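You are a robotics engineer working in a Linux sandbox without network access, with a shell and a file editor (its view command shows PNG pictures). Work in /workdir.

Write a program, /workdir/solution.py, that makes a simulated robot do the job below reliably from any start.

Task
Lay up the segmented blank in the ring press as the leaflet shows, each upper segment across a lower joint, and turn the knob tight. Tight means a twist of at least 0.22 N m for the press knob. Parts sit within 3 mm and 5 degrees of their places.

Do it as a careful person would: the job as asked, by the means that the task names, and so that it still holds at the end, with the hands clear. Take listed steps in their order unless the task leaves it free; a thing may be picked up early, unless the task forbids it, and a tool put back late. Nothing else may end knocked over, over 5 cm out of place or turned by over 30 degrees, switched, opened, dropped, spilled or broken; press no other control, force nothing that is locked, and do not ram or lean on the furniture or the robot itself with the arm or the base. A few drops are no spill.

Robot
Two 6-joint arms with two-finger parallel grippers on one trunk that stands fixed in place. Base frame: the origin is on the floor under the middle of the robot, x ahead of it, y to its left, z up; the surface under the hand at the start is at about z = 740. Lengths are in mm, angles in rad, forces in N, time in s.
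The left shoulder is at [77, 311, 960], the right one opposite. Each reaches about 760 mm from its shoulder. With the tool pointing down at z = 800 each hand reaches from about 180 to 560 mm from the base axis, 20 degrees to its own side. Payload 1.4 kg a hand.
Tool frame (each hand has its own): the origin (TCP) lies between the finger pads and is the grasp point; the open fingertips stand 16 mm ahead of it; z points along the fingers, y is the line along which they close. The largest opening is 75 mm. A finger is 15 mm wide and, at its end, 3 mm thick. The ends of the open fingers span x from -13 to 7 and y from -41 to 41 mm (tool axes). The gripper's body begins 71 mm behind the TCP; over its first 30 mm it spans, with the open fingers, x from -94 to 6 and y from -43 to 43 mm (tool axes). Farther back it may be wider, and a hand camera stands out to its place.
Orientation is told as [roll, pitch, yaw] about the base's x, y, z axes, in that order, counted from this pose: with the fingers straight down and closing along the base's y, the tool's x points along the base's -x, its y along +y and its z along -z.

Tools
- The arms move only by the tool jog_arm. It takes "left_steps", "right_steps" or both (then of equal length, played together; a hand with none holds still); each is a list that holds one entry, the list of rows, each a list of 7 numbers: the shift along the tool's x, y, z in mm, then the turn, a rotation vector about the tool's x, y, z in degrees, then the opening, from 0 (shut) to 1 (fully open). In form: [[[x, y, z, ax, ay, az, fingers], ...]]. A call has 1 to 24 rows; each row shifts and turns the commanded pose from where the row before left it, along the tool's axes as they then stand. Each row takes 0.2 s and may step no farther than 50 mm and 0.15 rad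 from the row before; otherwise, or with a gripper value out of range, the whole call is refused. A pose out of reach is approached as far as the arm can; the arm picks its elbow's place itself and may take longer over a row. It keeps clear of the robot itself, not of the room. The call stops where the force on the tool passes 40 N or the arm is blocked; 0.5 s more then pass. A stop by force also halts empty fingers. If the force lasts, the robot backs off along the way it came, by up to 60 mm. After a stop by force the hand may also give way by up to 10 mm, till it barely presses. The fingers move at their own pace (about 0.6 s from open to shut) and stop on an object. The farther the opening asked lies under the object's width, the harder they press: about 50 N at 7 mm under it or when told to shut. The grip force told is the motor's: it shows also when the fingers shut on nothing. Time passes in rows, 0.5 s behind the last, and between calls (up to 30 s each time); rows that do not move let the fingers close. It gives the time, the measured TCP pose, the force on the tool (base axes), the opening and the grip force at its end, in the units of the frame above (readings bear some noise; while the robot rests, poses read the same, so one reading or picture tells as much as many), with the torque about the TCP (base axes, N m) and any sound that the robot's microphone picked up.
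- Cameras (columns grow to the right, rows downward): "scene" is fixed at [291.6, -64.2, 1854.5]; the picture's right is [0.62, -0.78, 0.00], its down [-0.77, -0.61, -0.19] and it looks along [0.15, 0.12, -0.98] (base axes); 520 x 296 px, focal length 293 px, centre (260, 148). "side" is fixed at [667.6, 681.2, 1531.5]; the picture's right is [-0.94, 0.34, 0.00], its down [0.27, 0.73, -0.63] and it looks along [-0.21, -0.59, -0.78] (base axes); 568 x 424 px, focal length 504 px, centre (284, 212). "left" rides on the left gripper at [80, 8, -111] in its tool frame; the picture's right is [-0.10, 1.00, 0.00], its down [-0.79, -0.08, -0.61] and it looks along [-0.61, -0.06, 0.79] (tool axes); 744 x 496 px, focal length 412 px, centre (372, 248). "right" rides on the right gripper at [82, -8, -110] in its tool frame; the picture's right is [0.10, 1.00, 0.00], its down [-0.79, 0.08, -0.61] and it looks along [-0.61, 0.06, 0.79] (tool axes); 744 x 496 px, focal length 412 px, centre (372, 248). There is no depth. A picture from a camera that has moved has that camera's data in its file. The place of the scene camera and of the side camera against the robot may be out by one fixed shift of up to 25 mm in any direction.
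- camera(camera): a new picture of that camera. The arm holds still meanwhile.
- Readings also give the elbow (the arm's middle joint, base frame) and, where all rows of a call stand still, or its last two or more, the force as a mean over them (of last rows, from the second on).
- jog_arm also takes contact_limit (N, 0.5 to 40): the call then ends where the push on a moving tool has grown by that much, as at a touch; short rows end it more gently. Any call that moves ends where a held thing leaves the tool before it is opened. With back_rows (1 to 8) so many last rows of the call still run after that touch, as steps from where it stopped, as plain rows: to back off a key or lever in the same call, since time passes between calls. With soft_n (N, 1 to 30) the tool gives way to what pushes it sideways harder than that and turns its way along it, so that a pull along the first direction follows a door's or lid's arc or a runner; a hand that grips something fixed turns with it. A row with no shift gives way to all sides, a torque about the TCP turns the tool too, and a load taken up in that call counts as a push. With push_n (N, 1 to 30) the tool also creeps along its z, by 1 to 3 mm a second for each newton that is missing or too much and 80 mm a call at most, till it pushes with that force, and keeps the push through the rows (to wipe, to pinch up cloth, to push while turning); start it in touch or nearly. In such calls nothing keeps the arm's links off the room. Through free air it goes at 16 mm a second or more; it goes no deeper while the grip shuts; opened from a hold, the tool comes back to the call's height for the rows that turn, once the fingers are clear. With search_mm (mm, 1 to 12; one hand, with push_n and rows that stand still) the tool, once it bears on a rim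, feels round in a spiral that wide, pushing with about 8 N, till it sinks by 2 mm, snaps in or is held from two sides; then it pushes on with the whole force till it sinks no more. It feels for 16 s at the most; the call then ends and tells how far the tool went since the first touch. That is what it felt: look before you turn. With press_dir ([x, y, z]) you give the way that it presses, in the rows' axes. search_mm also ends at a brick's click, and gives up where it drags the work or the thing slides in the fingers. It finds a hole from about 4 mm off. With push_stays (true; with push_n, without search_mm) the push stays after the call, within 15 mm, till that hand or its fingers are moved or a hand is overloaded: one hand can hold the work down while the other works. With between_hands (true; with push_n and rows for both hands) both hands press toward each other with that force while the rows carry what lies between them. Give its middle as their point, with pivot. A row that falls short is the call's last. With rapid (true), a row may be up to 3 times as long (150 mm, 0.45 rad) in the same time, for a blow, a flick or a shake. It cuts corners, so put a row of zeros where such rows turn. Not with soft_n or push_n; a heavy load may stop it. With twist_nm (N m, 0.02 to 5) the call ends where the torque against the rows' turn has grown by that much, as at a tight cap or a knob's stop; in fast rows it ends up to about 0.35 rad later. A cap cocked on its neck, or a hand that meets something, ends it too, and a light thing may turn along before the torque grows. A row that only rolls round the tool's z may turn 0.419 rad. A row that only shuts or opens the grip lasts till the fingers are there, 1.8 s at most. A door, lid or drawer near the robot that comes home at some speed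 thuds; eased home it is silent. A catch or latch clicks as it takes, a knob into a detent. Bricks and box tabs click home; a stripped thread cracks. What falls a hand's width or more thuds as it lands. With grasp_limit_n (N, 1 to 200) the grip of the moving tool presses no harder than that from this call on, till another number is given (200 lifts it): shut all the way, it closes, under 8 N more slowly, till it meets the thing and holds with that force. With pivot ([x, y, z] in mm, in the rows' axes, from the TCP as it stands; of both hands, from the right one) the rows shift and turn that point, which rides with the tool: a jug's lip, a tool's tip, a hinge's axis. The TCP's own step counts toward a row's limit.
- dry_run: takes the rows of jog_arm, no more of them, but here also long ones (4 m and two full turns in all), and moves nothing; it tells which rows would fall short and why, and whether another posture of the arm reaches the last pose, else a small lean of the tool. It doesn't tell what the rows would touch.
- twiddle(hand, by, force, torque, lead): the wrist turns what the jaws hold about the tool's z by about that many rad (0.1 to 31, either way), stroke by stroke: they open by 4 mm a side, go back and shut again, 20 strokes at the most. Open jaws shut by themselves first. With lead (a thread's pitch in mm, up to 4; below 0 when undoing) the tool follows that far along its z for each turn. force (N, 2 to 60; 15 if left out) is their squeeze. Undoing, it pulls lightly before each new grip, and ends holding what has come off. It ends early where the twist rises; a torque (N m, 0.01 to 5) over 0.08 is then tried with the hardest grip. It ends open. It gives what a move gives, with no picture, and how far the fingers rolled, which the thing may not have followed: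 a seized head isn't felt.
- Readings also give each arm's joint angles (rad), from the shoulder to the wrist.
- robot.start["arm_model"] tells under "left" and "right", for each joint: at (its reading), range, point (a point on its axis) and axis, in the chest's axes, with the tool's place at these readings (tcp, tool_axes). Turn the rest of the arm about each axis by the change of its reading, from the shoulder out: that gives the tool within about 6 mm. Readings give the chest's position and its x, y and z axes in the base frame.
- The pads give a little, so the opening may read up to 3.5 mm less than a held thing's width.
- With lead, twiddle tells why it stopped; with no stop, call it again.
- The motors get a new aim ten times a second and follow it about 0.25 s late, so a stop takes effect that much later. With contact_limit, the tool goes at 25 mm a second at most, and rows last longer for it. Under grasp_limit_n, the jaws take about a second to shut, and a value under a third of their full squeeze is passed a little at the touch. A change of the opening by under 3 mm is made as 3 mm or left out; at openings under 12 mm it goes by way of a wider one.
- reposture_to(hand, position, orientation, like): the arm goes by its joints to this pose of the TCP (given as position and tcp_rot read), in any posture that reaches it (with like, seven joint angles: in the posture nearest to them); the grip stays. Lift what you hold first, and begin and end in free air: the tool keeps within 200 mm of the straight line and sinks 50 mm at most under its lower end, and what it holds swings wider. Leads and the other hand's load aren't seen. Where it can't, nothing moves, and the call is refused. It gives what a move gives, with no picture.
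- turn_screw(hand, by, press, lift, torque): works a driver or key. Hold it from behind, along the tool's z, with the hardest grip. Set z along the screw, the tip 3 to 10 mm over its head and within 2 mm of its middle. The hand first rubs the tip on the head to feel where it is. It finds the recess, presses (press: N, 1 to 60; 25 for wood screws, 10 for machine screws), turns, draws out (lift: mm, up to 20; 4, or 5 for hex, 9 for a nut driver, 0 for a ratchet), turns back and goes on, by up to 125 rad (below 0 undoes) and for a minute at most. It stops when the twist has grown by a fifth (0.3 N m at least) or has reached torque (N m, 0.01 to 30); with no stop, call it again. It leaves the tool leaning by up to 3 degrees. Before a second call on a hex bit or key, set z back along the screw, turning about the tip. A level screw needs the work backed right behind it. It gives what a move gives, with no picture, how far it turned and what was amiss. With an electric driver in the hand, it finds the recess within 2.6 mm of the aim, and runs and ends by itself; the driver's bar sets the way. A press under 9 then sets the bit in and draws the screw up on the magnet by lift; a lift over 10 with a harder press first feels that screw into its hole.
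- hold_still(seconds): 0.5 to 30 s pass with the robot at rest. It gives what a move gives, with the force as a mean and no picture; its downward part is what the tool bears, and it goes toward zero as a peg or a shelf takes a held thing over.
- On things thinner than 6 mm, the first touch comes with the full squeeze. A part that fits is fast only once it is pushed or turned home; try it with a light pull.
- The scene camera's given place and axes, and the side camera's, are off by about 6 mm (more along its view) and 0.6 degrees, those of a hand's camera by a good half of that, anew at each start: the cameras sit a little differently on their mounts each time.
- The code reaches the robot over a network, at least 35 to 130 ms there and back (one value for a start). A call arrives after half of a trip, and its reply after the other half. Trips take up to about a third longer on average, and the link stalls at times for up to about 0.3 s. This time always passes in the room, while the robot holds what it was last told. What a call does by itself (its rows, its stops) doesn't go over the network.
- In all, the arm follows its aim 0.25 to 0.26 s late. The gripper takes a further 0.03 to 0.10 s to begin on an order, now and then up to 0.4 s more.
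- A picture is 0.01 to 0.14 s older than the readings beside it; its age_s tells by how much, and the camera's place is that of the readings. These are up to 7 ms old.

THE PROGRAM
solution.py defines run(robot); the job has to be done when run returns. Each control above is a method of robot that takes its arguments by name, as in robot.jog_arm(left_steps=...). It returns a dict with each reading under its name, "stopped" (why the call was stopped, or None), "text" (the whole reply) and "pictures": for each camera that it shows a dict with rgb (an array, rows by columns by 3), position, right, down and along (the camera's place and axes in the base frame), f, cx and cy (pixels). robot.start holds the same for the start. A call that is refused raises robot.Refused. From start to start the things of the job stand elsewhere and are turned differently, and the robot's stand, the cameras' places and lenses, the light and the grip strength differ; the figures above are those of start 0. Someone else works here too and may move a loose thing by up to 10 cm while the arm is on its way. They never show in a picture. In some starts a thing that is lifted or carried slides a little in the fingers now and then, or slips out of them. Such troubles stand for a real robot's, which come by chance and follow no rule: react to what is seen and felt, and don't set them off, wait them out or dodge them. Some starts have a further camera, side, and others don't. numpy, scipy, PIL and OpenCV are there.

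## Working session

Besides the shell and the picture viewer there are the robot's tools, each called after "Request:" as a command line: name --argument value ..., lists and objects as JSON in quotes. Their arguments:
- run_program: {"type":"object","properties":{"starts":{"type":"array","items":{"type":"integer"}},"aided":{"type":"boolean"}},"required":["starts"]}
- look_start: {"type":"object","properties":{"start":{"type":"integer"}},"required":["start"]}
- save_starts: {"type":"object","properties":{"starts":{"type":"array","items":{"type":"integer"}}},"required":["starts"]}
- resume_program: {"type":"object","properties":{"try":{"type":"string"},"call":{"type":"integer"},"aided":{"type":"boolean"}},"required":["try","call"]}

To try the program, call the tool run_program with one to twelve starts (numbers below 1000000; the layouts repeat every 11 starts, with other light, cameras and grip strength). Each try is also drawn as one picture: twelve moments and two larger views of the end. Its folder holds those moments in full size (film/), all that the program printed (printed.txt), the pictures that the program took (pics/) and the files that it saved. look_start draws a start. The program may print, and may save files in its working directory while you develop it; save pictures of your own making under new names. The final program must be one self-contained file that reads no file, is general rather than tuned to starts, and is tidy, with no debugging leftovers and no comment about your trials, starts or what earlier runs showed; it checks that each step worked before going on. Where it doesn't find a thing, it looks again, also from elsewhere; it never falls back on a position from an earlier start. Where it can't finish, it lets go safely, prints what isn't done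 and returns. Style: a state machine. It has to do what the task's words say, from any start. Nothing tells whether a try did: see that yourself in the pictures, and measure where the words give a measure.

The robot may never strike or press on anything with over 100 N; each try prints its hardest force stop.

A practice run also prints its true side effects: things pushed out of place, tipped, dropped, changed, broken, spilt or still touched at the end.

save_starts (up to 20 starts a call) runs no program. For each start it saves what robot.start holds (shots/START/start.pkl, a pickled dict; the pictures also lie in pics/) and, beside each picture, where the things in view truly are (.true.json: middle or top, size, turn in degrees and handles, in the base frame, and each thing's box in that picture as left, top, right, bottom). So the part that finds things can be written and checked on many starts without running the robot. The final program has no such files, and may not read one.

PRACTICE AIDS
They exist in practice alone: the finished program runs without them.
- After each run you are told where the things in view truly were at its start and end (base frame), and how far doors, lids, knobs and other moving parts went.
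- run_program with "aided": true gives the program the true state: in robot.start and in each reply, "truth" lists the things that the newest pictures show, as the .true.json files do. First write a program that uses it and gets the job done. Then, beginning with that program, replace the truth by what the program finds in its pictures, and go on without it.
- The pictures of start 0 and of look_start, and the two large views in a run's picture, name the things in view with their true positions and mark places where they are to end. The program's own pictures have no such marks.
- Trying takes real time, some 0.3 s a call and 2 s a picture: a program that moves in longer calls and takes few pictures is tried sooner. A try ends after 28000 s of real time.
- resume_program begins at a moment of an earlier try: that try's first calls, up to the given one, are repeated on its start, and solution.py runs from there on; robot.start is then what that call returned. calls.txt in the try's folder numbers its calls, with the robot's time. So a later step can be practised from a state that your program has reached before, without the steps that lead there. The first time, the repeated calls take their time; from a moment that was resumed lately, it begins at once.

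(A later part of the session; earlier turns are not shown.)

```bash
cd /workdir && sed -n 288,470p src/skills.py
```

```text
    def set_aside(self, arm):
        """Sets the held thing down as it is turned, on the freest spot of the table within reach."""
        scene, thing = self.scene, arm.held
        tools = shift(scene.spots - (arm.T @ arm.in_hand)[:3, 3]) @ arm.T
        tools = shift(-np.outer(scene.hover(thing.shape, tools @ arm.in_hand), UP)) @ tools
        room = Room(scene, arm)
        free = room.reach(tools) * scene.may_lie(scene.spots) * room.gaps(scene.spots + 12 * UP)
        goal = tools[(free + 0.01 * room.reach(tools)).argmax()]
        self.put_down(arm, goal, goal @ arm.in_hand)

    def rake(self, thing, arm, T, stroke):
        """Sets the shut fingers, or what they hold, behind the thing at the pose T and draws them along the stroke."""
        before = thing.T
        self.travel(arm, lifted(T, 26), 0.0)
        view = self.scene.look(arm)
        if arm.held is not None:
            self.sight_held(arm, view)
        self.refit(view, thing, 16)
        T, turn = shift((thing.T - before)[:3, 3]) @ T, norm(difference(before, thing.T)[3:])
        if thing.shape is SEGMENT and turn > 20 * DEG or arm.ease(arm.kin.inverse(T)) < 2:
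            raise Misjudged(f"the {thing.kind.name} does not lie as it seemed to")
        arm.line(T, 7)
        arm.settle(T, arm.weights(WORLD, (3, 3, 2, 4, 4, 4)), 2)
        LOG("RAKING", (arm.T - T)[:3, 3])
        self.scene.look(arm)  # dev
        path = [(0.3, 0.0), (0.65, 0.0), (1.0, 0.0), (0.93, 3.0), (0.9, LIFT)]
        arm.trace([shift(share * stroke + height * UP) @ T for share, height in path], 6)
        arm.regain()
        thing.T = shift(stroke - 12 * unit(stroke)) @ thing.T

    def draw_press(self, arm, g, goal):
        """Slides the press by its rod to the goal."""
        scene, G = self.scene, ROD_GRASPS.T[g]
        self.reach_down(arm, scene.press, G, 30.0)
        arm.grip(0.0)
        LOG("width", arm.width)
        if not 3 < arm.width < 11:
            raise Trouble("the fingers missed the rod")
        hold, aim = inv(scene.press.T) @ arm.T, goal
        for _ in range(5):
            arm.line(aim @ hold, 6)
            guess = arm.T @ inv(hold)
            scene.move_press(pose(about(2, yaw_of(guess)), (*guess[:2, 3], MAT_Z)))
            self.refit(scene.look(arm), scene.press, 14)
            miss = difference(scene.press.T, goal)
            LOG("DRAWN", miss)
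            if norm(miss[:2]) < 6 and abs(miss[5]) < 3 * DEG:
                break
            hold = inv(scene.press.T) @ arm.T
            aim = nudged(goal, 0.3 * miss * [1, 1, 0, 0, 0, 1])
        arm.grip(30.0)
        self.refit(scene.look(arm), scene.press, 8)
        self.withdraw(arm)


# --------------------------------------------------------------------------- building up in the press

class Worker(Handler):
    """Lays the parts in the press and turns the knob."""
    TWIST, KNOB_GRIP, STEADYING_FORCE = 0.3, 12.0, 10.0
    # Where an upper segment is aimed (mm along the ring and outwards from its seat): turning the knob drags
    # the ring a little clockwise, and the segments need some play between them.
    ALONG, OUT = -0.4, 0.3
    # How far (degrees) the knob surely runs from the rod's end before it bears on the hub, and how far it has run.
    FREE_TURN, turned = 1760.0, 0.0

    def tool_for(self, arm, T):
        """The pose of the tool that puts the held thing at the pose T in the press's frame."""
        return self.scene.press.T @ T @ inv(arm.in_hand)

    def sight_over_press(self, arm, reach=6):
        """Finds the held thing and the press in one picture of the hand's own camera."""
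        view = self.scene.look(arm)
        self.sight_held(arm, view)
        self.refit(view, self.scene.press, reach)

    def hold_at(self, arm, T, slack, sight, height=0.0, looks=5):
        """Brings the held thing by sight to a pose in the press's frame, or to a height from which to land there."""
        scene = self.scene
        for left in range(looks, -1, -1):
            sight(arm)
            goal, weights = arm.above(self.tool_for(arm, T), height), arm.weights((scene.press.T @ T)[:3, :3], slack, height > 0)
            misses = weights @ arm.twist(arm.T, goal)
            LOG("hold", difference(scene.press.T @ T, arm.held.T), misses.round(1).tolist())
            if np.abs(misses).max() < 1.15 or not left:
                return
            if (goal - arm.T)[2, 3] > 1.4 * slack[2]:
                arm.line(lifted(goal, 2), 7)
            arm.settle(goal, weights)

    def touch_down(self, arm, T):
        """Sets the held segment down on the lower ring near the pose T, again if it is off along the ring."""
        for attempt in range(3):
            if attempt:
                arm.line(lifted(arm.T, 7), 5)
            self.hold_at(arm, T, (0.6, 1.5, 2.0, 2.0, 1.5, 1.8), self.sight_over_press, 5.5)
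            arm.land(self.tool_for(arm, T)[2, 3])
            self.sight_over_press(arm)
            miss = difference(self.scene.press.T @ T, arm.held.T)
            LOG("landed", miss)
            if abs(miss[0]) < 1.0 + 0.4 * attempt and abs(miss[1]) < 3.0 and miss[2] < 2.4:
                return

    def draw_in(self, arm, T):
        """Closes the fingers once more on the segment they have let go, which draws it in to the pose T."""
        scene = self.scene
        for left in range(4, -1, -1):
            goal = lifted(self.tool_for(arm, T), 1.5)
            weights = arm.weights((scene.press.T @ T)[:3, :3], (2.0, 0.5, 2.5, 2.5, 4.0, 1.1))
            LOG("draw in", (weights @ arm.twist(arm.T, goal)).round(1).tolist())
            if np.abs(weights @ arm.twist(arm.T, goal)).max() < 1.15 or not left:
                break
            arm.settle(goal, weights)
            self.refit(scene.look(arm), scene.press, 6)
        arm.grip(0.0)
        LOG("width", arm.width)
        arm.grip(WIDE + SPARE - 2)

    def between_neighbours(self, seat):
        """How far along the ring and outwards from an upper seat a segment has some play between its neighbours."""
        scene = self.scene
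        neighbours = [t.body for t in scene.laid if seat.adjoins(t.seat)]

        def merit(place):
            play = scene.gap(SEGMENT, scene.press.T @ seat.near(*place), neighbours)
            return min(play, 0.65) - 0.1 * math.hypot(place[0] - self.ALONG, place[1] - self.OUT) ** 2

        return max(itertools.product(self.ALONG + 0.3 * np.arange(-3, 4), self.OUT + 0.3 * np.arange(4)), key=merit)

    def fit_laid(self, view, thing):
        """Finds a segment in or on its seat; returns its offset from there, and whether it lies flat."""
        scene, seat = self.scene, thing.seat
        neighbours = [t for t in scene.laid if seat.layer and seat.adjoins(t.seat)]
        others = scene.bodies(thing, *neighbours) + [(SEGMENT.solids, t.T, -1.0) for t in neighbours]
        place = scene.press.T @ seat.T

        def sought(poses, reach, spread):
            return search(view, SEGMENT, [scene.press.T @ seat.near(*at) for at in poses], reach, spread, others, place[:3, :3])

        def merit(fit):
            sunk = -THICK / 2 - apply(inv(place) @ fit.T, SEGMENT.corners)[:, 2].min()
            return fit.quality - (fit in odd) * (0.15 if seat.layer else 0.06) - 0.05 * max(sunk - 1.0, 0.0)

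        if seat.layer:
            spread, leans = (2, 2, 0.3, 0.3, 0.3, 3), ((-5, 0, 0, 0), (6, 0, 0, 0), (2, 6, 0, 14), (2, 6, 0, -14))
            usual = [refine(view, SEGMENT, scene.press.T @ seat.near(self.ALONG, self.OUT + out), spread, others, place[:3, :3],
                            reaches=(4, 3, 2.2, 1.6, 1.6, 1.6)) for out in (0, 2)]
            odd = [sought([(self.ALONG + along, self.OUT) for along in (0, -2, 2)], 7, spread)]
        else:
            leans = ((1.5, 3, 14, 0), (-1.5, 3, -14, 0), (0, 2.5, 0, -6), (0, 2.5, 0, 6), (2, 5.6, 0, 0))
            usual, odd = [sought([(0,), (-2,), (2,)], 4, (1, 0.6, 0.3, 0.3, 0.3, 1))], []
        odd += [sought([(0, *lean)], 7, (3, 3, 3, 6, 6, 3)) for lean in leans]
        LOG("fits", *[x for fits in (usual, odd) for fit in [max(fits, key=lambda fit: fit.quality)] for x in (fit.quality, difference(place, fit.T))])
        fit = max(usual + odd, key=merit)
        LOG("laid", view, thing, fit)
        thing.T, offset = fit.T, difference(place, fit.T)
        return offset, fit.quality > 0.33 and offset[2] < 3.6 and norm(offset[3:5]) < 7.5 * DEG

    def sight_laid(self, arm, thing):
        view = self.scene.look(arm)
        self.refit(view, self.scene.press, 6)
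        return self.fit_laid(view, thing)

    def centre(self, arm, thing, T):
        """Draws the upper segment between the open fingers in to the pose T, till it is seen to lie there."""
        aim, miss = T, difference(self.scene.press.T @ T, thing.T)
        for _ in range(3):
            if abs(miss[1]) > 0.6 or abs(miss[5]) > 1.6 * DEG:
                self.draw_in(arm, aim)
                thing.T = self.scene.press.T @ T
            offset, flat = self.sight_laid(arm, thing)
            miss = difference(self.scene.press.T @ T, thing.T)
            LOG("centred", miss)
            if not flat or abs(miss[1]) < 0.8 and abs(miss[5]) < 2.5 * DEG:
                break
            aim = nudged(aim, -0.4 * np.clip(miss, -1.5, 1.5) * [0, 1, 0, 0, 0, 1])
        return offset, flat

    def leave(self, arm, thing, offset, flat):
        """Takes the hand away from a laid segment, which keeps its seat only if it sits there."""
        LOG("LAID", thing.kind.name[:3], SEATS.index(thing.seat), offset, flat)
        if not flat or norm(offset[:2]) > 3.0:
```

```bash
cd /workdir && cat src/job.py
```

```text
# --------------------------------------------------------------------------- the job

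class Job:
    """The state machine: each state does its part and returns the next state, or None at the end."""
    MOST_STATES, MOST_FAILURES, MOST_SEARCHES = 500, 12, 27

    def __init__(self, worker):
        self.worker, self.scene = worker, worker.scene
        self.planner = Planner(self.scene)
        self.transfer, self.press_goal, self.hooked = None, None, None
        self.inspected, self.tight, self.undone = set(), False, "the work took too many steps"
        self.calibrations = self.searches = self.troubles_in_a_row = 0
        self.spot = np.array([570, 0, MAT_Z])

    def run(self, state):
        for _ in range(self.MOST_STATES):
            if state is None:
                break
            try:
                LOG("state", state.__name__)
                state = state()
                self.troubles_in_a_row = 0
            except Trouble as trouble:
                LOG("TROUBLE", trouble)
                self.troubles_in_a_row += 1
                harmless = isinstance(trouble, Misjudged) and all(arm.held is None for arm in self.scene.arms)
                state = self.think_again if harmless else self.recover
                state = state if self.troubles_in_a_row < 6 else self.give_up(trouble)
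            if STOP(self): break  # dev
        self.finish()

    def give_up(self, why):
        self.undone = why

    def calibrate(self):
        self.calibrations += 1
        if self.worker.calibrate() or self.calibrations > 3:
            return self.survey if self.scene.press is not None else self.give_up("the press was not found")
        return self.calibrate

    def survey(self):
        self.worker.survey()
        LOG("FOUND", len(self.scene.things), [k.name for k in self.scene.missing()])
        return self.choose

    def search(self):
        """Looks on the press, or where the table has been seen least."""
        self.searches += 1
        if self.searches > self.MOST_SEARCHES // 3:
            self.scene.maybe_askew.update(PARTS)
        if self.searches % 3 == 0:
            self.worker.look_over_press(self.scene.arms[self.searches % 2])
        else:
            self.worker.look_over(self.scene.least_seen(self.spot), vary=1.0)
        LOG("SEARCH", [k.name for k in self.scene.missing()])
        return self.choose

    def choose(self):
        """Decides what has to be done next."""
        save(self.worker, self)  # dev
        scene, planner = self.scene, self.planner
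        self.transfer, seats = None, scene.next_seats()
        if not seats:
            return self.tighten
        for thing in [scene.press, *scene.things]:
            if thing.failures > self.MOST_FAILURES:
                return self.give_up(f"the {thing.kind.name} could not be handled")
        kind = seats[0].kind
        things = [t for t in scene.loose if t.kind is kind]
        if not scene.missing():
            self.searches = 0
        elif self.searches < (self.MOST_SEARCHES // 3 if things else self.MOST_SEARCHES):
            return self.search
        if not things:
            return self.give_up(f"no further {kind.name} was found")
        if scene.strays:
            stray = max(scene.strays, key=lambda t: t.p[2] - 5 * t.failures)
            return self.bring([stray], scene.seats_for(stray, seats))
        if kind in (MAPLE, PADAUK, TOP_PLATE) and kind not in self.inspected and not any(t.kind is kind for t in scene.laid):
            return self.inspect
        if self.press_goal is None and planner.press_ease(scene.press.T[None])[0] < 15 - 2 * scene.press.failures:
            self.press_goal = planner.working_pose()
        if self.press_goal is not None:
            blockers = planner.blockers(self.press_goal)
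            return self.shift_aside(blockers[0]) if blockers else self.draw_press
        for thing in scene.loose:
            if thing.failures < self.MOST_FAILURES / 2 and (not thing.upright or planner.handiness(thing) < 0.3):
                return self.shift_aside(thing)
        return self.bring(things, seats)

    def bring(self, things, seats):
        """Has one of the things laid in one of the seats, or else put where it can be taken from."""
        ready = [t for t in things if seats and t.kind is seats[0].kind and t.upright]
        self.transfer = self.planner.direct(ready, seats) if ready else None
        if self.transfer is not None:
            return self.nudge if self.only_off_centre(self.transfer.thing, self.transfer.seat) else self.pick
        return self.shift_aside(min(things, key=lambda t: norm(t.p - self.scene.press.p) + 100 * t.failures))

    def only_off_centre(self, thing, seat):
        """Whether an upper segment lies so nearly on its seat that it need not be lifted."""
        offset = np.abs(difference(self.scene.press.T @ seat.T, thing.T))
        return seat.layer == 1 and thing.failures < 3 and (offset < (2, 6, 2.5, 5 * DEG, 5 * DEG, 12 * DEG)).all()

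    def staging(self, thing, begun=None):
        scene = self.scene
        seats = next(step for step in [scene.next_seats(), *map(scene.open_seats, LEAFLET)] if step and step[0].kind is thing.kind)
        return self.planner.staging(thing, seats, scene.press.T if self.press_goal is None else self.press_goal, begun)

    def shift_aside(self, thing):
        """Has the thing put on a free spot, or raked if it cannot be grasped."""
        thing.failures += 0.5
        self.transfer = self.staging(thing)
        if self.transfer is not None:
            return self.pick
        self.transfer, self.spot = Transfer(thing), thing.p
        if thing in self.scene.strays and self.scene.press.failures < self.MOST_FAILURES / 3:
            self.scene.press.failures += 1
            raise Trouble(f"the {thing.kind.name} on the press cannot be grasped")
        return self.take_hook if self.scene.behind_mat(thing.p) else self.rake

    def take_hook(self):
        """Takes up the plate as a hook for a thing behind the mat's edge, which fingers would only ride over."""
        self.hooked = self.transfer.thing
        plate = next((t for t in self.scene.loose if t.kind is TOP_PLATE and t is not self.hooked), None)
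        transfer = plate and self.planner.hook(plate, self.hooked)
        if transfer is None:
            return self.shift_aside(plate) if plate and plate.failures < self.hooked.failures / 2 + 1 else self.rake
        self.transfer, self.spot = transfer, plate.p
        self.worker.pick(transfer.arm, plate, transfer.grasp)
        return self.hook

    def hook(self):
        arm, self.spot = self.transfer.arm, self.hooked.p
        LOG("HOOK", arm.name, self.transfer.grasp, self.spot)
        self.worker.rake(self.hooked, arm, self.transfer.T @ inv(arm.in_hand), self.planner.HOOK_STROKE)
        self.spot = self.hooked.p
        return self.put_back

    def pick(self):
        transfer = self.transfer
        self.spot = transfer.thing.p
        LOG("pick", transfer.thing.kind.name[:3], transfer.thing.p.round(), transfer.arm.name, transfer.grasp, transfer.seat and SEATS.index(transfer.seat))
        self.worker.pick(transfer.arm, transfer.thing, transfer.grasp)
        if transfer.seat is None:
            return self.put_down
        return {TOP_PLATE: self.lay_plate, STAR_KNOB: self.start_knob}.get(transfer.thing.kind, self.lay_segment)

    def put_down(self):
        transfer = self.transfer
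        self.spot, goal = transfer.T[:3, 3], transfer.T @ transfer.grasps.T[transfer.grasp]
        if transfer.T[2, 2] > 0.8:
            self.worker.put_down(transfer.arm, goal, transfer.T @ transfer.in_stance)
        else:
            self.worker.tip_over(transfer.arm, goal, transfer.T[:3, 2])
            self.worker.look_over(self.spot, 40)
            LOG("TIPPED", *[(t.p - self.spot, round(tilt_of(t.T) / DEG)) for t in self.scene.loose if norm(t.p - self.spot) < 60])
        LOG("STAGED", transfer.thing.kind.name[:3], transfer.thing.p.round())
        return self.choose

    def lay_segment(self):
        self.inspected.clear()
        self.spot = self.scene.press.p
        self.worker.lay_segment(self.transfer.arm, self.transfer.seat)
        return self.choose

    def nudge(self):
        transfer, self.spot = self.transfer, self.scene.press.p
        self.inspected.clear()
        self.worker.nudge(transfer.arm, transfer.thing, transfer.grasp, transfer.seat)
        return self.choose

    def inspect(self):
        if self.worker.inspect(max(t.seat.layer for t in self.scene.laid)):
            self.inspected.add(self.scene.next_seats()[0].kind)
        return self.choose

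    def lay_plate(self):
        arm, seat = self.transfer.arm, self.transfer.seat
        self.spot = self.scene.press.p
        self.worker.lay_plate(arm, seat, self.planner.best_turn(arm, seat))
        return self.choose

    def start_knob(self):
        arm, seat = self.transfer.arm, self.transfer.seat
        start, length, _ = self.planner.swing(arm, inv(arm.in_hand), seat.travel + 22)
        if not length:
            raise Trouble("the knob is held in a way that does not reach the rod")
        self.spot = self.scene.press.p
        self.worker.start_knob(arm, seat, start, length)
        return self.choose

    def tighten(self):
        knob = self.scene.the(STAR_KNOB)
        self.transfer, self.spot = Transfer(knob), self.scene.press.p
        arm, G, start, length = self.planner.knob_stroke()
        prop = self.planner.prop(arm, G, start, length) if length else None
        if prop is None or knob.failures > self.MOST_FAILURES:
            return self.give_up("the knob could not be turned")
        PROBE(self, "before")  # dev
        self.worker.tighten(arm, G, start, length, prop)
        self.tight = True
        LOG("TIGHT", self.worker.turned)
        PROBE(self, "after")  # dev
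        return None

    def rake(self):
        thing = self.transfer.thing
        plan = self.planner.rake(thing)
        if plan is None:
            raise Trouble(f"the {thing.kind.name} is out of reach")
        before = thing.p  # dev
        LOG("RAKE", thing.kind.name[:3], thing.p.round(), round(tilt_of(thing.T) / DEG), plan[0].name, plan[2][:2].round(), round(tilt_of(plan[1]) / DEG))
        self.worker.rake(thing, *plan)
        self.worker.look_over(thing.p, 30, vary=0.5)
        LOG("  NOW", *[(t.p - before, round(tilt_of(t.T) / DEG)) for t in self.scene.loose if t.kind is thing.kind and norm(t.p - thing.p) < 80])
        return self.choose

    def draw_press(self):
        self.transfer, self.press_goal = self.planner.rod_grasp(self.press_goal), None
        self.spot = self.scene.press.p
        self.scene.press.failures += 1
        if self.transfer is None:
            raise Trouble("the press is out of reach")
        self.worker.draw_press(self.transfer.arm, self.transfer.grasp, self.transfer.T)
        return self.choose

    def think_again(self):
        self.transfer.thing.failures += 0.5
        return self.choose

    def recover(self):
        """After any trouble: frees the hands and looks again at the press and at the place of the trouble."""
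        scene, worker, transfer = self.scene, self.worker, self.transfer
        if scene.press is None:
            return self.calibrate
        if transfer is not None:
            transfer.thing.failures += 1
        for arm in scene.arms:
            if arm.held is not None and arm.width < 12:
                LOG("LOST", arm.held.kind.name)
                scene.forget([arm.held])
                self.spot, arm.held = arm.T[:3, 3] * (1, 1, 0) + MAT_Z * UP, None
                scene.unseen[:] = 1.0
            worker.clear(arm)
        return self.look_again if all(arm.held is None for arm in scene.arms) else self.put_back

    def put_back(self):
        transfer, spot = self.transfer, self.spot
        if self.staging(transfer.thing, transfer) is None:
            transfer.T = transfer.origin
        self.put_down()
        self.spot = spot
        return self.look_again

    def look_again(self):
        scene = self.scene
        self.transfer, self.searches = None, 0
        self.inspected.clear()
        scene.forget(scene.strays)
        if norm((self.spot - scene.press.p)[:2]) > 90:
            self.worker.look_over(self.spot, 35, vary=1.0)
        self.worker.look_over_press(scene.arms[self.worker.random.integers(2)])
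        return self.choose

    def finish(self):
        """Takes the hands away, empty, and tells what is not done."""
        for arm in self.scene.arms:
            try:
                self.worker.clear(arm)
                if arm.held is not None:
                    self.worker.set_aside(arm)
                self.worker.park(arm)
            except Trouble as trouble:
                print(f"The {arm.name} hand is not clear: {trouble}.")
        if not self.tight:
            left = [seat.kind.name for step in LEAFLET for seat in self.scene.open_seats(step)]
            print(f"Not done: {self.undone}. Not laid: {', '.join(left) or 'nothing'}. The knob is not known to be tight.")
```

```bash
cd /workdir && cat src/arm.py src/shapes.py
```

```text
# --------------------------------------------------------------------------- arms

class Trouble(Exception):
    """A step did not go as planned; the job looks again and goes on."""


class Stopped(Trouble):
    """The robot ended a move early."""


class Misjudged(Trouble):
    """A close look has shown that a thing does not lie as it seemed to."""


def camera_pose(picture):
    R = np.c_[picture["right"], picture["down"], picture["along"]]
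    return pose(rot(rotvec(R)), picture["position"])


class Arm:
    """One arm with its hand. Poses are true ones: the readings put right by the calibrated errors."""
    MOUNTS = {"left": ((-28.45, -31.38, 91.77), (80.5, 7.9, -110.2)),
              "right": ((-30.59, -27.73, 81.12), (80.5, -7.9, -110.2))}
    OPEN = 75.0
    # What the readings miss: six joint offsets and the wrist's sag (degrees), and the shift of the arm's base (mm).
    USUAL_ERRORS = np.array([0, 0, 0, 0, 0, -1.0, 0.9, 0, 0, 0])
    ERROR_SPREAD = np.array([0.5, 1.4, 1.2, 2.0, 1.3, 2.2, 0.4, 6.0, 1.6, 1.0])
    # Per joint: the lead that overcomes friction in a steady move, and the threshold, gain
    # and scatter of its answer to a pulse of one row.
    LEAD = np.array([0.33, 1.35, 0.8, 0.7, 0.55, 0.55]) * DEG
    THRESHOLD = np.array([[0.88, 2.55, 1.4, 1.05, 1.1, 0.87], [0.85, 2.12, 0.95, 0.95, 1.1, 0.87]]) * DEG
    GAIN = np.array([0.62, 0.62, 0.7, 0.52, 0.48, 0.52])
    SCATTER = np.array([0.1, 0.2, 0.24, 0.17, 0.09, 0.09]) * DEG
    STIFFNESS = np.array([80, 80, 80, 10, 10, 10]) * 1000.0
    SUBSETS = np.array(list(itertools.product((0.0, 1.0), repeat=6)))[1:]

    def __init__(self, robot, name):
        self.robot, self.name = robot, name
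        self.side = 1 if name == "left" else -1
        self.told, self.kin = Kinematics(self.side), Kinematics(self.side)
        turn, place = self.MOUNTS[name]
        self.nominal_mount = self.mount = pose(rot(np.array(turn) * DEG), place)
        self.set_errors(self.USUAL_ERRORS)
        self.held, self.in_hand = None, None
        self.lead = np.array([self.LEAD, self.LEAD])
        self.threshold = self.THRESHOLD.copy()
        self.read(robot.start)
        self.command, self.opening = self.reading, self.OPEN
        self.told_mount = inv(self.reading) @ camera_pose(robot.start["pictures"][name])

    def set_errors(self, errors):
        self.errors = errors
        self.kin.base = self.told.base + errors[7:]

    def bend(self, q):
        """How far the true joints are ahead of their readings."""
        return (self.errors[:6] + np.sin(q[..., 1:4].sum(-1))[..., None] * self.errors[6] * np.eye(6)[3]) * DEG

    def ease(self, q):
        return np.minimum(self.kin.ease(q), self.kin.ease(q - self.bend(q)))

    @property
    def q(self):
        return self.joints + self.bend(self.joints)

    @property
    def T(self):
        return self.kin.forward(self.q)

    def read(self, reply):
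        roll, pitch, yaw = reply[self.name + "_tcp_rot"]
        R = about(2, yaw) @ about(1, pitch) @ about(0, roll) @ TOOL_DOWN
        self.width = reply[self.name + "_grip_width"]
        self.moment = np.array(reply[self.name + "_moment"])
        self.angles = list(reply[self.name + "_joint angles"])
        self.locate(pose(R, reply[self.name + "_position"]), self.told.from_reading(self.angles))

    def locate(self, reading, q):
        """Finds the joints, near q, that go with a reading of the tool's pose."""
        weights = np.repeat([0.009, 1.5], 3)
        A = np.r_[self.told.jacobian(q) * weights[:, None], np.eye(6)]
        b = np.r_[self.twist(self.told.forward(q), reading) * weights, np.zeros(6)]
        self.reading, self.joints = reading, q + np.linalg.lstsq(A, b, rcond=None)[0]

    def picture(self):
        picture = self.robot.camera(camera=self.name)["pictures"][self.name]
        self.locate(camera_pose(picture) @ inv(self.told_mount), self.joints)
        return picture

    @staticmethod
    def twist(T, goal):
        return np.r_[goal[:3, 3] - T[:3, 3], rotvec(goal[:3, :3] @ T[:3, :3].T)]

    def play(self, aims, opening=None, **options):
        """Sends the joint aims, one a row, with one opening or one for each; raises Stopped if the robot stops early."""
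        openings = np.clip(np.broadcast_to(self.opening if opening is None else opening, len(aims)), 0.0, self.OPEN)
        stretch = 3.0 if options.get("rapid") else 1.0
        aims, rows = np.array(aims), []
        aims = aims - self.bend(aims - self.bend(aims))
        for goal, self.opening in zip(self.told.forward(np.clip(aims, self.told.LOW, self.told.HIGH)), openings.tolist()):
            whole = difference(self.command, goal)
            parts = int(max(norm(whole[:3]) / 49.0, norm(whole[3:]) / 0.148) / stretch) + 1
            for left in range(parts, 0, -1):
                step = difference(self.command, goal) / left
                rows.append([*step[:3].tolist(), *(step[3:] / DEG).tolist(), self.opening / self.OPEN])
                self.command = nudged(self.command, step)
        for i in range(0, len(rows), 24):
            reply = self.robot.jog_arm(**{self.name + "_steps": [rows[i:i + 24]]}, **options)
            self.read(reply)
            if reply["stopped"]:
                self.command = self.reading
                if "now the measured one" not in reply["stopped"]:
                    self.regain()
                raise Stopped(f"the {self.name} arm stopped: {reply['stopped']}")

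    def regain(self):
        """Makes the present pose the commanded one; the robot changes its command at stops and at its limits."""
        reading = self.reading
        angles = Rotation.from_matrix(reading[:3, :3] @ TOOL_DOWN).as_euler("xyz")
        with contextlib.suppress(self.robot.Refused):
            self.read(self.robot.reposture_to(hand=self.name, position=reading[:3, 3].tolist(),
                                              orientation=angles.tolist(), like=self.angles))
            self.command = reading

    def grip(self, opening, **options):
        """Sets the fingers to the opening (mm) with the arm at rest."""
        self.play([self.q] * 3, opening, **options)

    def bear_down(self, force):
        """Leads the soft joints so that the tool presses on what it rests on (N)."""
        q = self.q
        lead = -force * self.kin.jacobian(q)[2] / self.STIFFNESS
        self.play([q + 0.5 * lead, q + lead, q + lead])

    def paced(self, knots, step):
        """Joints for the rows of a move through the knots that starts and ends gently, step mm a row at most."""
        fine = np.concatenate([np.linspace(a, b, 8, endpoint=False) for a, b in zip(knots, knots[1:])] + [knots[-1:]])
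        T = self.kin.forward(fine)
        lengths = np.maximum(norm(np.diff(T[:, :3, 3], axis=0)), 330 * np.abs(np.diff(fine, axis=0)).max(1))
        travelled = np.r_[0, np.cumsum(lengths + 1e-6)]
        n = int(travelled[-1] / step + 2.5)
        pace = np.minimum(np.minimum(np.arange(n) + 1, n - np.arange(n)) * 0.4, 1.0)
        at = np.cumsum(pace) / pace.sum() * travelled[-1]
        return np.stack([np.interp(at, travelled, column) for column in fine.T], 1)

    def follow(self, waypoints, step=40.0, opening=None, corners=False, release=None, **options):
        """Moves through the joint waypoints, slowly if they are corners, leading each joint by its friction.

        With release, the fingers go to that opening as the move ends.
        """
        knots = np.array([self.q, *waypoints])
        legs = [leg for leg in zip(knots, knots[1:]) if corners and np.abs(leg[1] - leg[0]).max() > 0.3 * DEG]
        path = np.concatenate([self.paced(np.array(leg), step) for leg in legs or [knots]])
        moves = np.diff(path, axis=0, prepend=[self.q])
        ways = np.sign(moves) * (np.abs(moves) > 0.03 * DEG) * (np.ptp(knots, axis=0) > 0.2 * DEG)
        aims = path + ways * np.where(ways > 0, self.lead[1], self.lead[0])
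        if release is not None:
            opening = [self.opening] * (len(aims) + 1) + [release] * 2
        self.play([*aims, aims[-1], aims[-1], path[-1]], opening, **options)
        for j in np.flatnonzero(np.abs(moves[-3:].sum(0)) * np.abs(ways[-1]) > 1.0 * DEG):
            way = int(ways[-1, j] > 0)
            learnt = self.lead[way, j] + 0.25 * (path[-1, j] - self.q[j]) * ways[-1, j]
            self.lead[way, j] = np.clip(learnt, 0.3 * self.LEAD[j], 1.8 * self.LEAD[j])

    def trace(self, poses, step=10.0, **options):
        """Moves the tool through the poses."""
        qs = self.kin.inverse(np.array(poses))
        if self.ease(qs).min() < 0.5:
            raise Trouble(f"the {self.name} arm does not reach that far")
        self.follow(qs, step, **options)

    def line(self, goal, step=10.0):
        """Moves the tool straight to the pose."""
        start = self.T
        whole = difference(start, goal)
        n = int(norm(whole[:3]) / 15) + 1
        self.trace([nudged(start, whole * i / n) for i in range(1, n + 1)], step)

    def weights(self, axes, slack, landing=False):
        """Turns a twist into multiples of the slack (mm, degrees) along and about the axes.

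        For a landing, what counts is the twist that is left once the shoulder alone has put the height right.
        """
        shear = np.eye(6)
        if landing:
            arc = self.kin.jacobian(self.q)[:, 1]
            shear[:, 2] = np.where(shear[:, 2], 1.0, -arc / arc[2])
        return np.kron(np.eye(2), axes.T) @ shear / (np.array(slack) * np.repeat([1.0, DEG], 3))[:, None]

    def settle(self, goal, weights, tries=3):
        """Taps the joints towards the goal till the weighted miss is small."""
        for _ in range(tries):
            miss = weights @ self.twist(self.T, goal)
            if np.abs(miss).max() < 1.0:
                return
            self.tap(self.best_steps(miss, weights @ self.kin.jacobian(self.q)))

    def shoulder_step(self, rise):
        """The step of the shoulder alone that raises the tool by that much."""
        return np.eye(6)[1] * rise / self.kin.jacobian(self.q)[2, 1]

    def above(self, goal, height):
        """The pose from which the shoulder alone lowers the tool to the goal."""
        q = self.kin.inverse(goal) + self.shoulder_step(height)
        if self.ease(q) < 0.5:
            raise Trouble(f"the {self.name} arm does not reach that far")
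        return self.kin.forward(q)

    def land(self, level, tries=4):
        """Lowers the tool gently, by the shoulder alone, to the level or onto what is there."""
        for more in range(tries):
            height = self.T[2, 3] - level
            if height < 0.6:
                return
            self.tap(self.shoulder_step(-min(height, 4.5) - 0.8 - 0.5 * more), learn=False)

    def best_steps(self, miss, J):
        """Joint steps that leave the least miss, given that every joint that moves adds scatter."""
        effect = (J * J).sum(0)
        A = J * self.SUBSETS[:, None, :]
        At = np.swapaxes(A, 1, 2)
        steps = np.linalg.solve(At @ A + np.diag(0.02 * effect), (At @ miss)[..., None])[..., 0]
        scatter = self.SUBSETS * self.SCATTER ** 2 + 0.02 * steps ** 2
        left = miss - steps @ J.T
        return steps[(norm(left) ** 2 + scatter @ effect + 10.0 * (np.abs(left).max(1) > 0.8)).argmin()]

    def tap(self, steps, learn=True):
        """Moves joints by small steps: a pulse for the finest ones, a held lead for the others."""
        before, ways, joints = self.q, np.sign(steps), np.arange(6)
        up = (steps > 0).astype(int)
        held = np.abs(steps) > 0.8 * DEG
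        pulse = ways * (self.threshold[up, joints] + np.abs(steps) / self.GAIN)
        lead = np.where(held, steps + ways * self.lead[up, joints], 0.0)
        aims = [lead] * (3 * held.any()) + [np.where(held, lead, pulse), steps]
        self.play(before + np.array(aims), rapid=True)
        gone = (self.q - before) * ways
        for j in np.flatnonzero((ways != 0) & ~held & learn):
            short = (abs(steps[j]) - gone[j]) / self.GAIN[j]
            learnt = self.threshold[up[j], j] + 0.45 * short
            self.threshold[up[j], j] = np.clip(learnt, 0.4 * self.THRESHOLD[0, j], 1.8 * self.THRESHOLD[0, j])


# --------------------------------------------------------------------------- the things of the job

TABLE_Z, MAT_Z = 740.0, 749.0
MAT_HALF, EDGE_DOUBT = np.array([152.0, 398.0]), 8.0
FLOOR, BED, RIM, ROD_TOP = 11.0, 11.7, 17.0, 94.0
RING_RADIUS, THICK, WIDE, LONG = 52.0, 22.0, 28.0, 54.25
PLATE_RADIUS, PLATE_THICK, PLATE_TOP, PITCH = 66.0, 9.0, 31.0, 1.25
MITRE = 22.5 * DEG


def octagon(apothem, z):
    return circle(apothem / math.cos(MITRE), 8, z, MITRE)


def press_shape():
    """Origin under the rod; x points at the middle of a side."""
    outer, trough, island = octagon(88.0, RIM), octagon(66.75, RIM), octagon(37.25, RIM)
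    solids = [prism(outer, 0, FLOOR), prism(island, FLOOR - 1, RIM), prism(circle(4.0, 10, 0), FLOOR, ROD_TOP)]
    solids += [prism(np.r_[a, b], FLOOR - 1, RIM) for a, b in zip(loop(outer), loop(trough))]
    edges = [loop(outer), loop(trough), loop(island), loop(at_height(outer, 0)), loop(at_height(trough, FLOOR)),
             loop(at_height(island, FLOOR)), np.stack([outer, at_height(outer, 0)], 1), loop(circle(3.3, 8, ROD_TOP))]
    return Shape(solids, edges, [(0, 0, 4.0, RIM + 2, ROD_TOP - 7)])


def segment_shape(bevels, bevel=0.8):
    """Origin in the middle; x runs along the ring and y outwards. Only close views show both edges of the bevels."""
    def face(inset, z):
        y = np.array([1, 1, -1, -1]) * (WIDE / 2 - inset)
        half = LONG / 2 - inset / math.cos(MITRE) + (y - WIDE / 2) * math.tan(MITRE)
        return np.c_[half * [1, -1, -1, 1], y, np.full(4, z)]

    sides = [face(0, THICK / 2 - bevel), face(0, bevel - THICK / 2)]
    flats = [face(bevel if bevels else 3.0, z) for z in (THICK / 2, -THICK / 2)]
    return Shape([Solid(np.concatenate(sides + flats))], [*map(loop, sides + flats * bevels), np.stack(sides, 1)])


def plate_shape(rim, radius=PLATE_RADIUS, thick=PLATE_THICK, hub=18.0, top=PLATE_TOP, bevel=1.0):
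    """Origin in the middle of the underside. The rim hardly shows on a pale table."""
    disc = [circle(radius, 48, bevel), circle(radius, 48, thick - bevel), circle(radius - bevel, 48, thick)]
    boss = [circle(hub, 32, thick), circle(hub, 32, top - bevel), circle(hub - bevel, 32, top)]
    solids = [Solid(np.concatenate([at_height(disc[2], 0), *disc])[::2]), Solid(np.concatenate(boss)[::2])]
    return Shape(solids, [*map(loop, disc[:2] * rim + boss + [circle(5.3, 16, top)])],
                 [(0, 0, hub, thick + 1, top - 2)] + [(0, 0, radius, 1.5, thick - 1.5)] * rim)


def knob_shape(mean=19.1, wave=2.0, low=8.9, top=21.7, boss=8.3, bevel=0.4):
    """Origin under the brass boss; x points at a lobe."""
    def star(inset, z):
        rim = circle(1.0, 60, 0)
        return at_height(rim * (mean - inset + wave * np.cos(np.arange(60) * math.pi / 5))[:, None], z)

    body = star(0.5, 0)
    bars = [prism(body[(np.r_[-3:4, 27:34] + 10 * k) % 60], low + 0.4, top - 0.4) for k in range(3)]
    lobes = [(x, y, 4.5, low + 1.5, top - 1.5) for x, y, _ in circle(mean + wave - 4.5, 6, 0)]
    return Shape(bars + [prism(circle(mean - wave - 0.5, 12, 0), low + 0.4, top - 0.4), prism(circle(boss, 16, 0), 0, low + 1)],
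                 [loop(star(bevel, top - bevel)), loop(star(bevel, low + bevel)), loop(circle(boss, 16, 0))],
                 lobes + [(0, 0, boss, 0.5, low - 0.5)])


PRESS, KNOB = press_shape(), knob_shape()
PLATE, RIMLESS_PLATE = plate_shape(True), plate_shape(False)
SEGMENT, HELD_SEGMENT = segment_shape(False), segment_shape(True)
MAT = box(*(np.outer(MAT_HALF + EDGE_DOUBT / 2, (-1, 1))), (-30, -2))
FULL_PRESS = PRESS.solids + [prism(octagon(68.0, 0), FLOOR, BED + 2 * THICK)]


# --------------------------------------------------------------------------- the hand, in its tool frame

def finger(side, sections):
    """A piece of a shut finger through sections (z, x of its back, thickness)."""
    return Solid([(x, side * y, z) for z, back, thick in sections for x in (back, 6.5) for y in (0, thick)])


FINGERS = {side: [finger(side, ((16, -6.5, 3), (-11, -30, 7.3))),
                  finger(side, ((-11, -30, 7.3), (-49, -66, 23), (-57, -88, 25), (-68, -88, 25)))] for side in (1, -1)}
PALM = [box((-94, 7), (-44, 44), (-105, -66)), box((-6, 7), (-40, 40), (-68, -56)),
        box((-80, -8), (-36, 36), (-215, -105))]
CAMERA = {side: [box((66, 101), (8 * side - 15, 8 * side + 15), (-136, -101)),
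                 box((-8, 70), (8 * side - 5, 8 * side + 5), (-126, -114))] for side in (1, -1)}


def hand_bodies(T, width):
    """The parts of the hand that its camera sees."""
    return [(PALM[:2], T, 1.5)] + [(FINGERS[s], T @ shift((0, s * width / 2, 0)), 1.0) for s in (1, -1)]


def whole_hand(side, T, width):
    return hand_bodies(T, width) + [(PALM[2:] + CAMERA[side], T, 1.5)]


def finger_outline(width):
    """The edges of the open fingers that stand out against the room."""
    marks = np.array([(5.71, 0.27, 17.76), (-6.98, -0.47, 14.82), (-48.45, 1.98, -31.71),
                      (6.55, 2.66, 15.92), (6.59, 7.37, -10.69), (6.86, 22.89, -48.5)]) + [0, width / 2, 0]
    ends = marks[[(0, 1), (1, 2), (3, 4), (4, 5), (0, 3)], :]
    ends = ends + (ends[:, ::-1] - ends) * 0.08
    return Shape([], [ends, ends * [1, -1, 1]])
```

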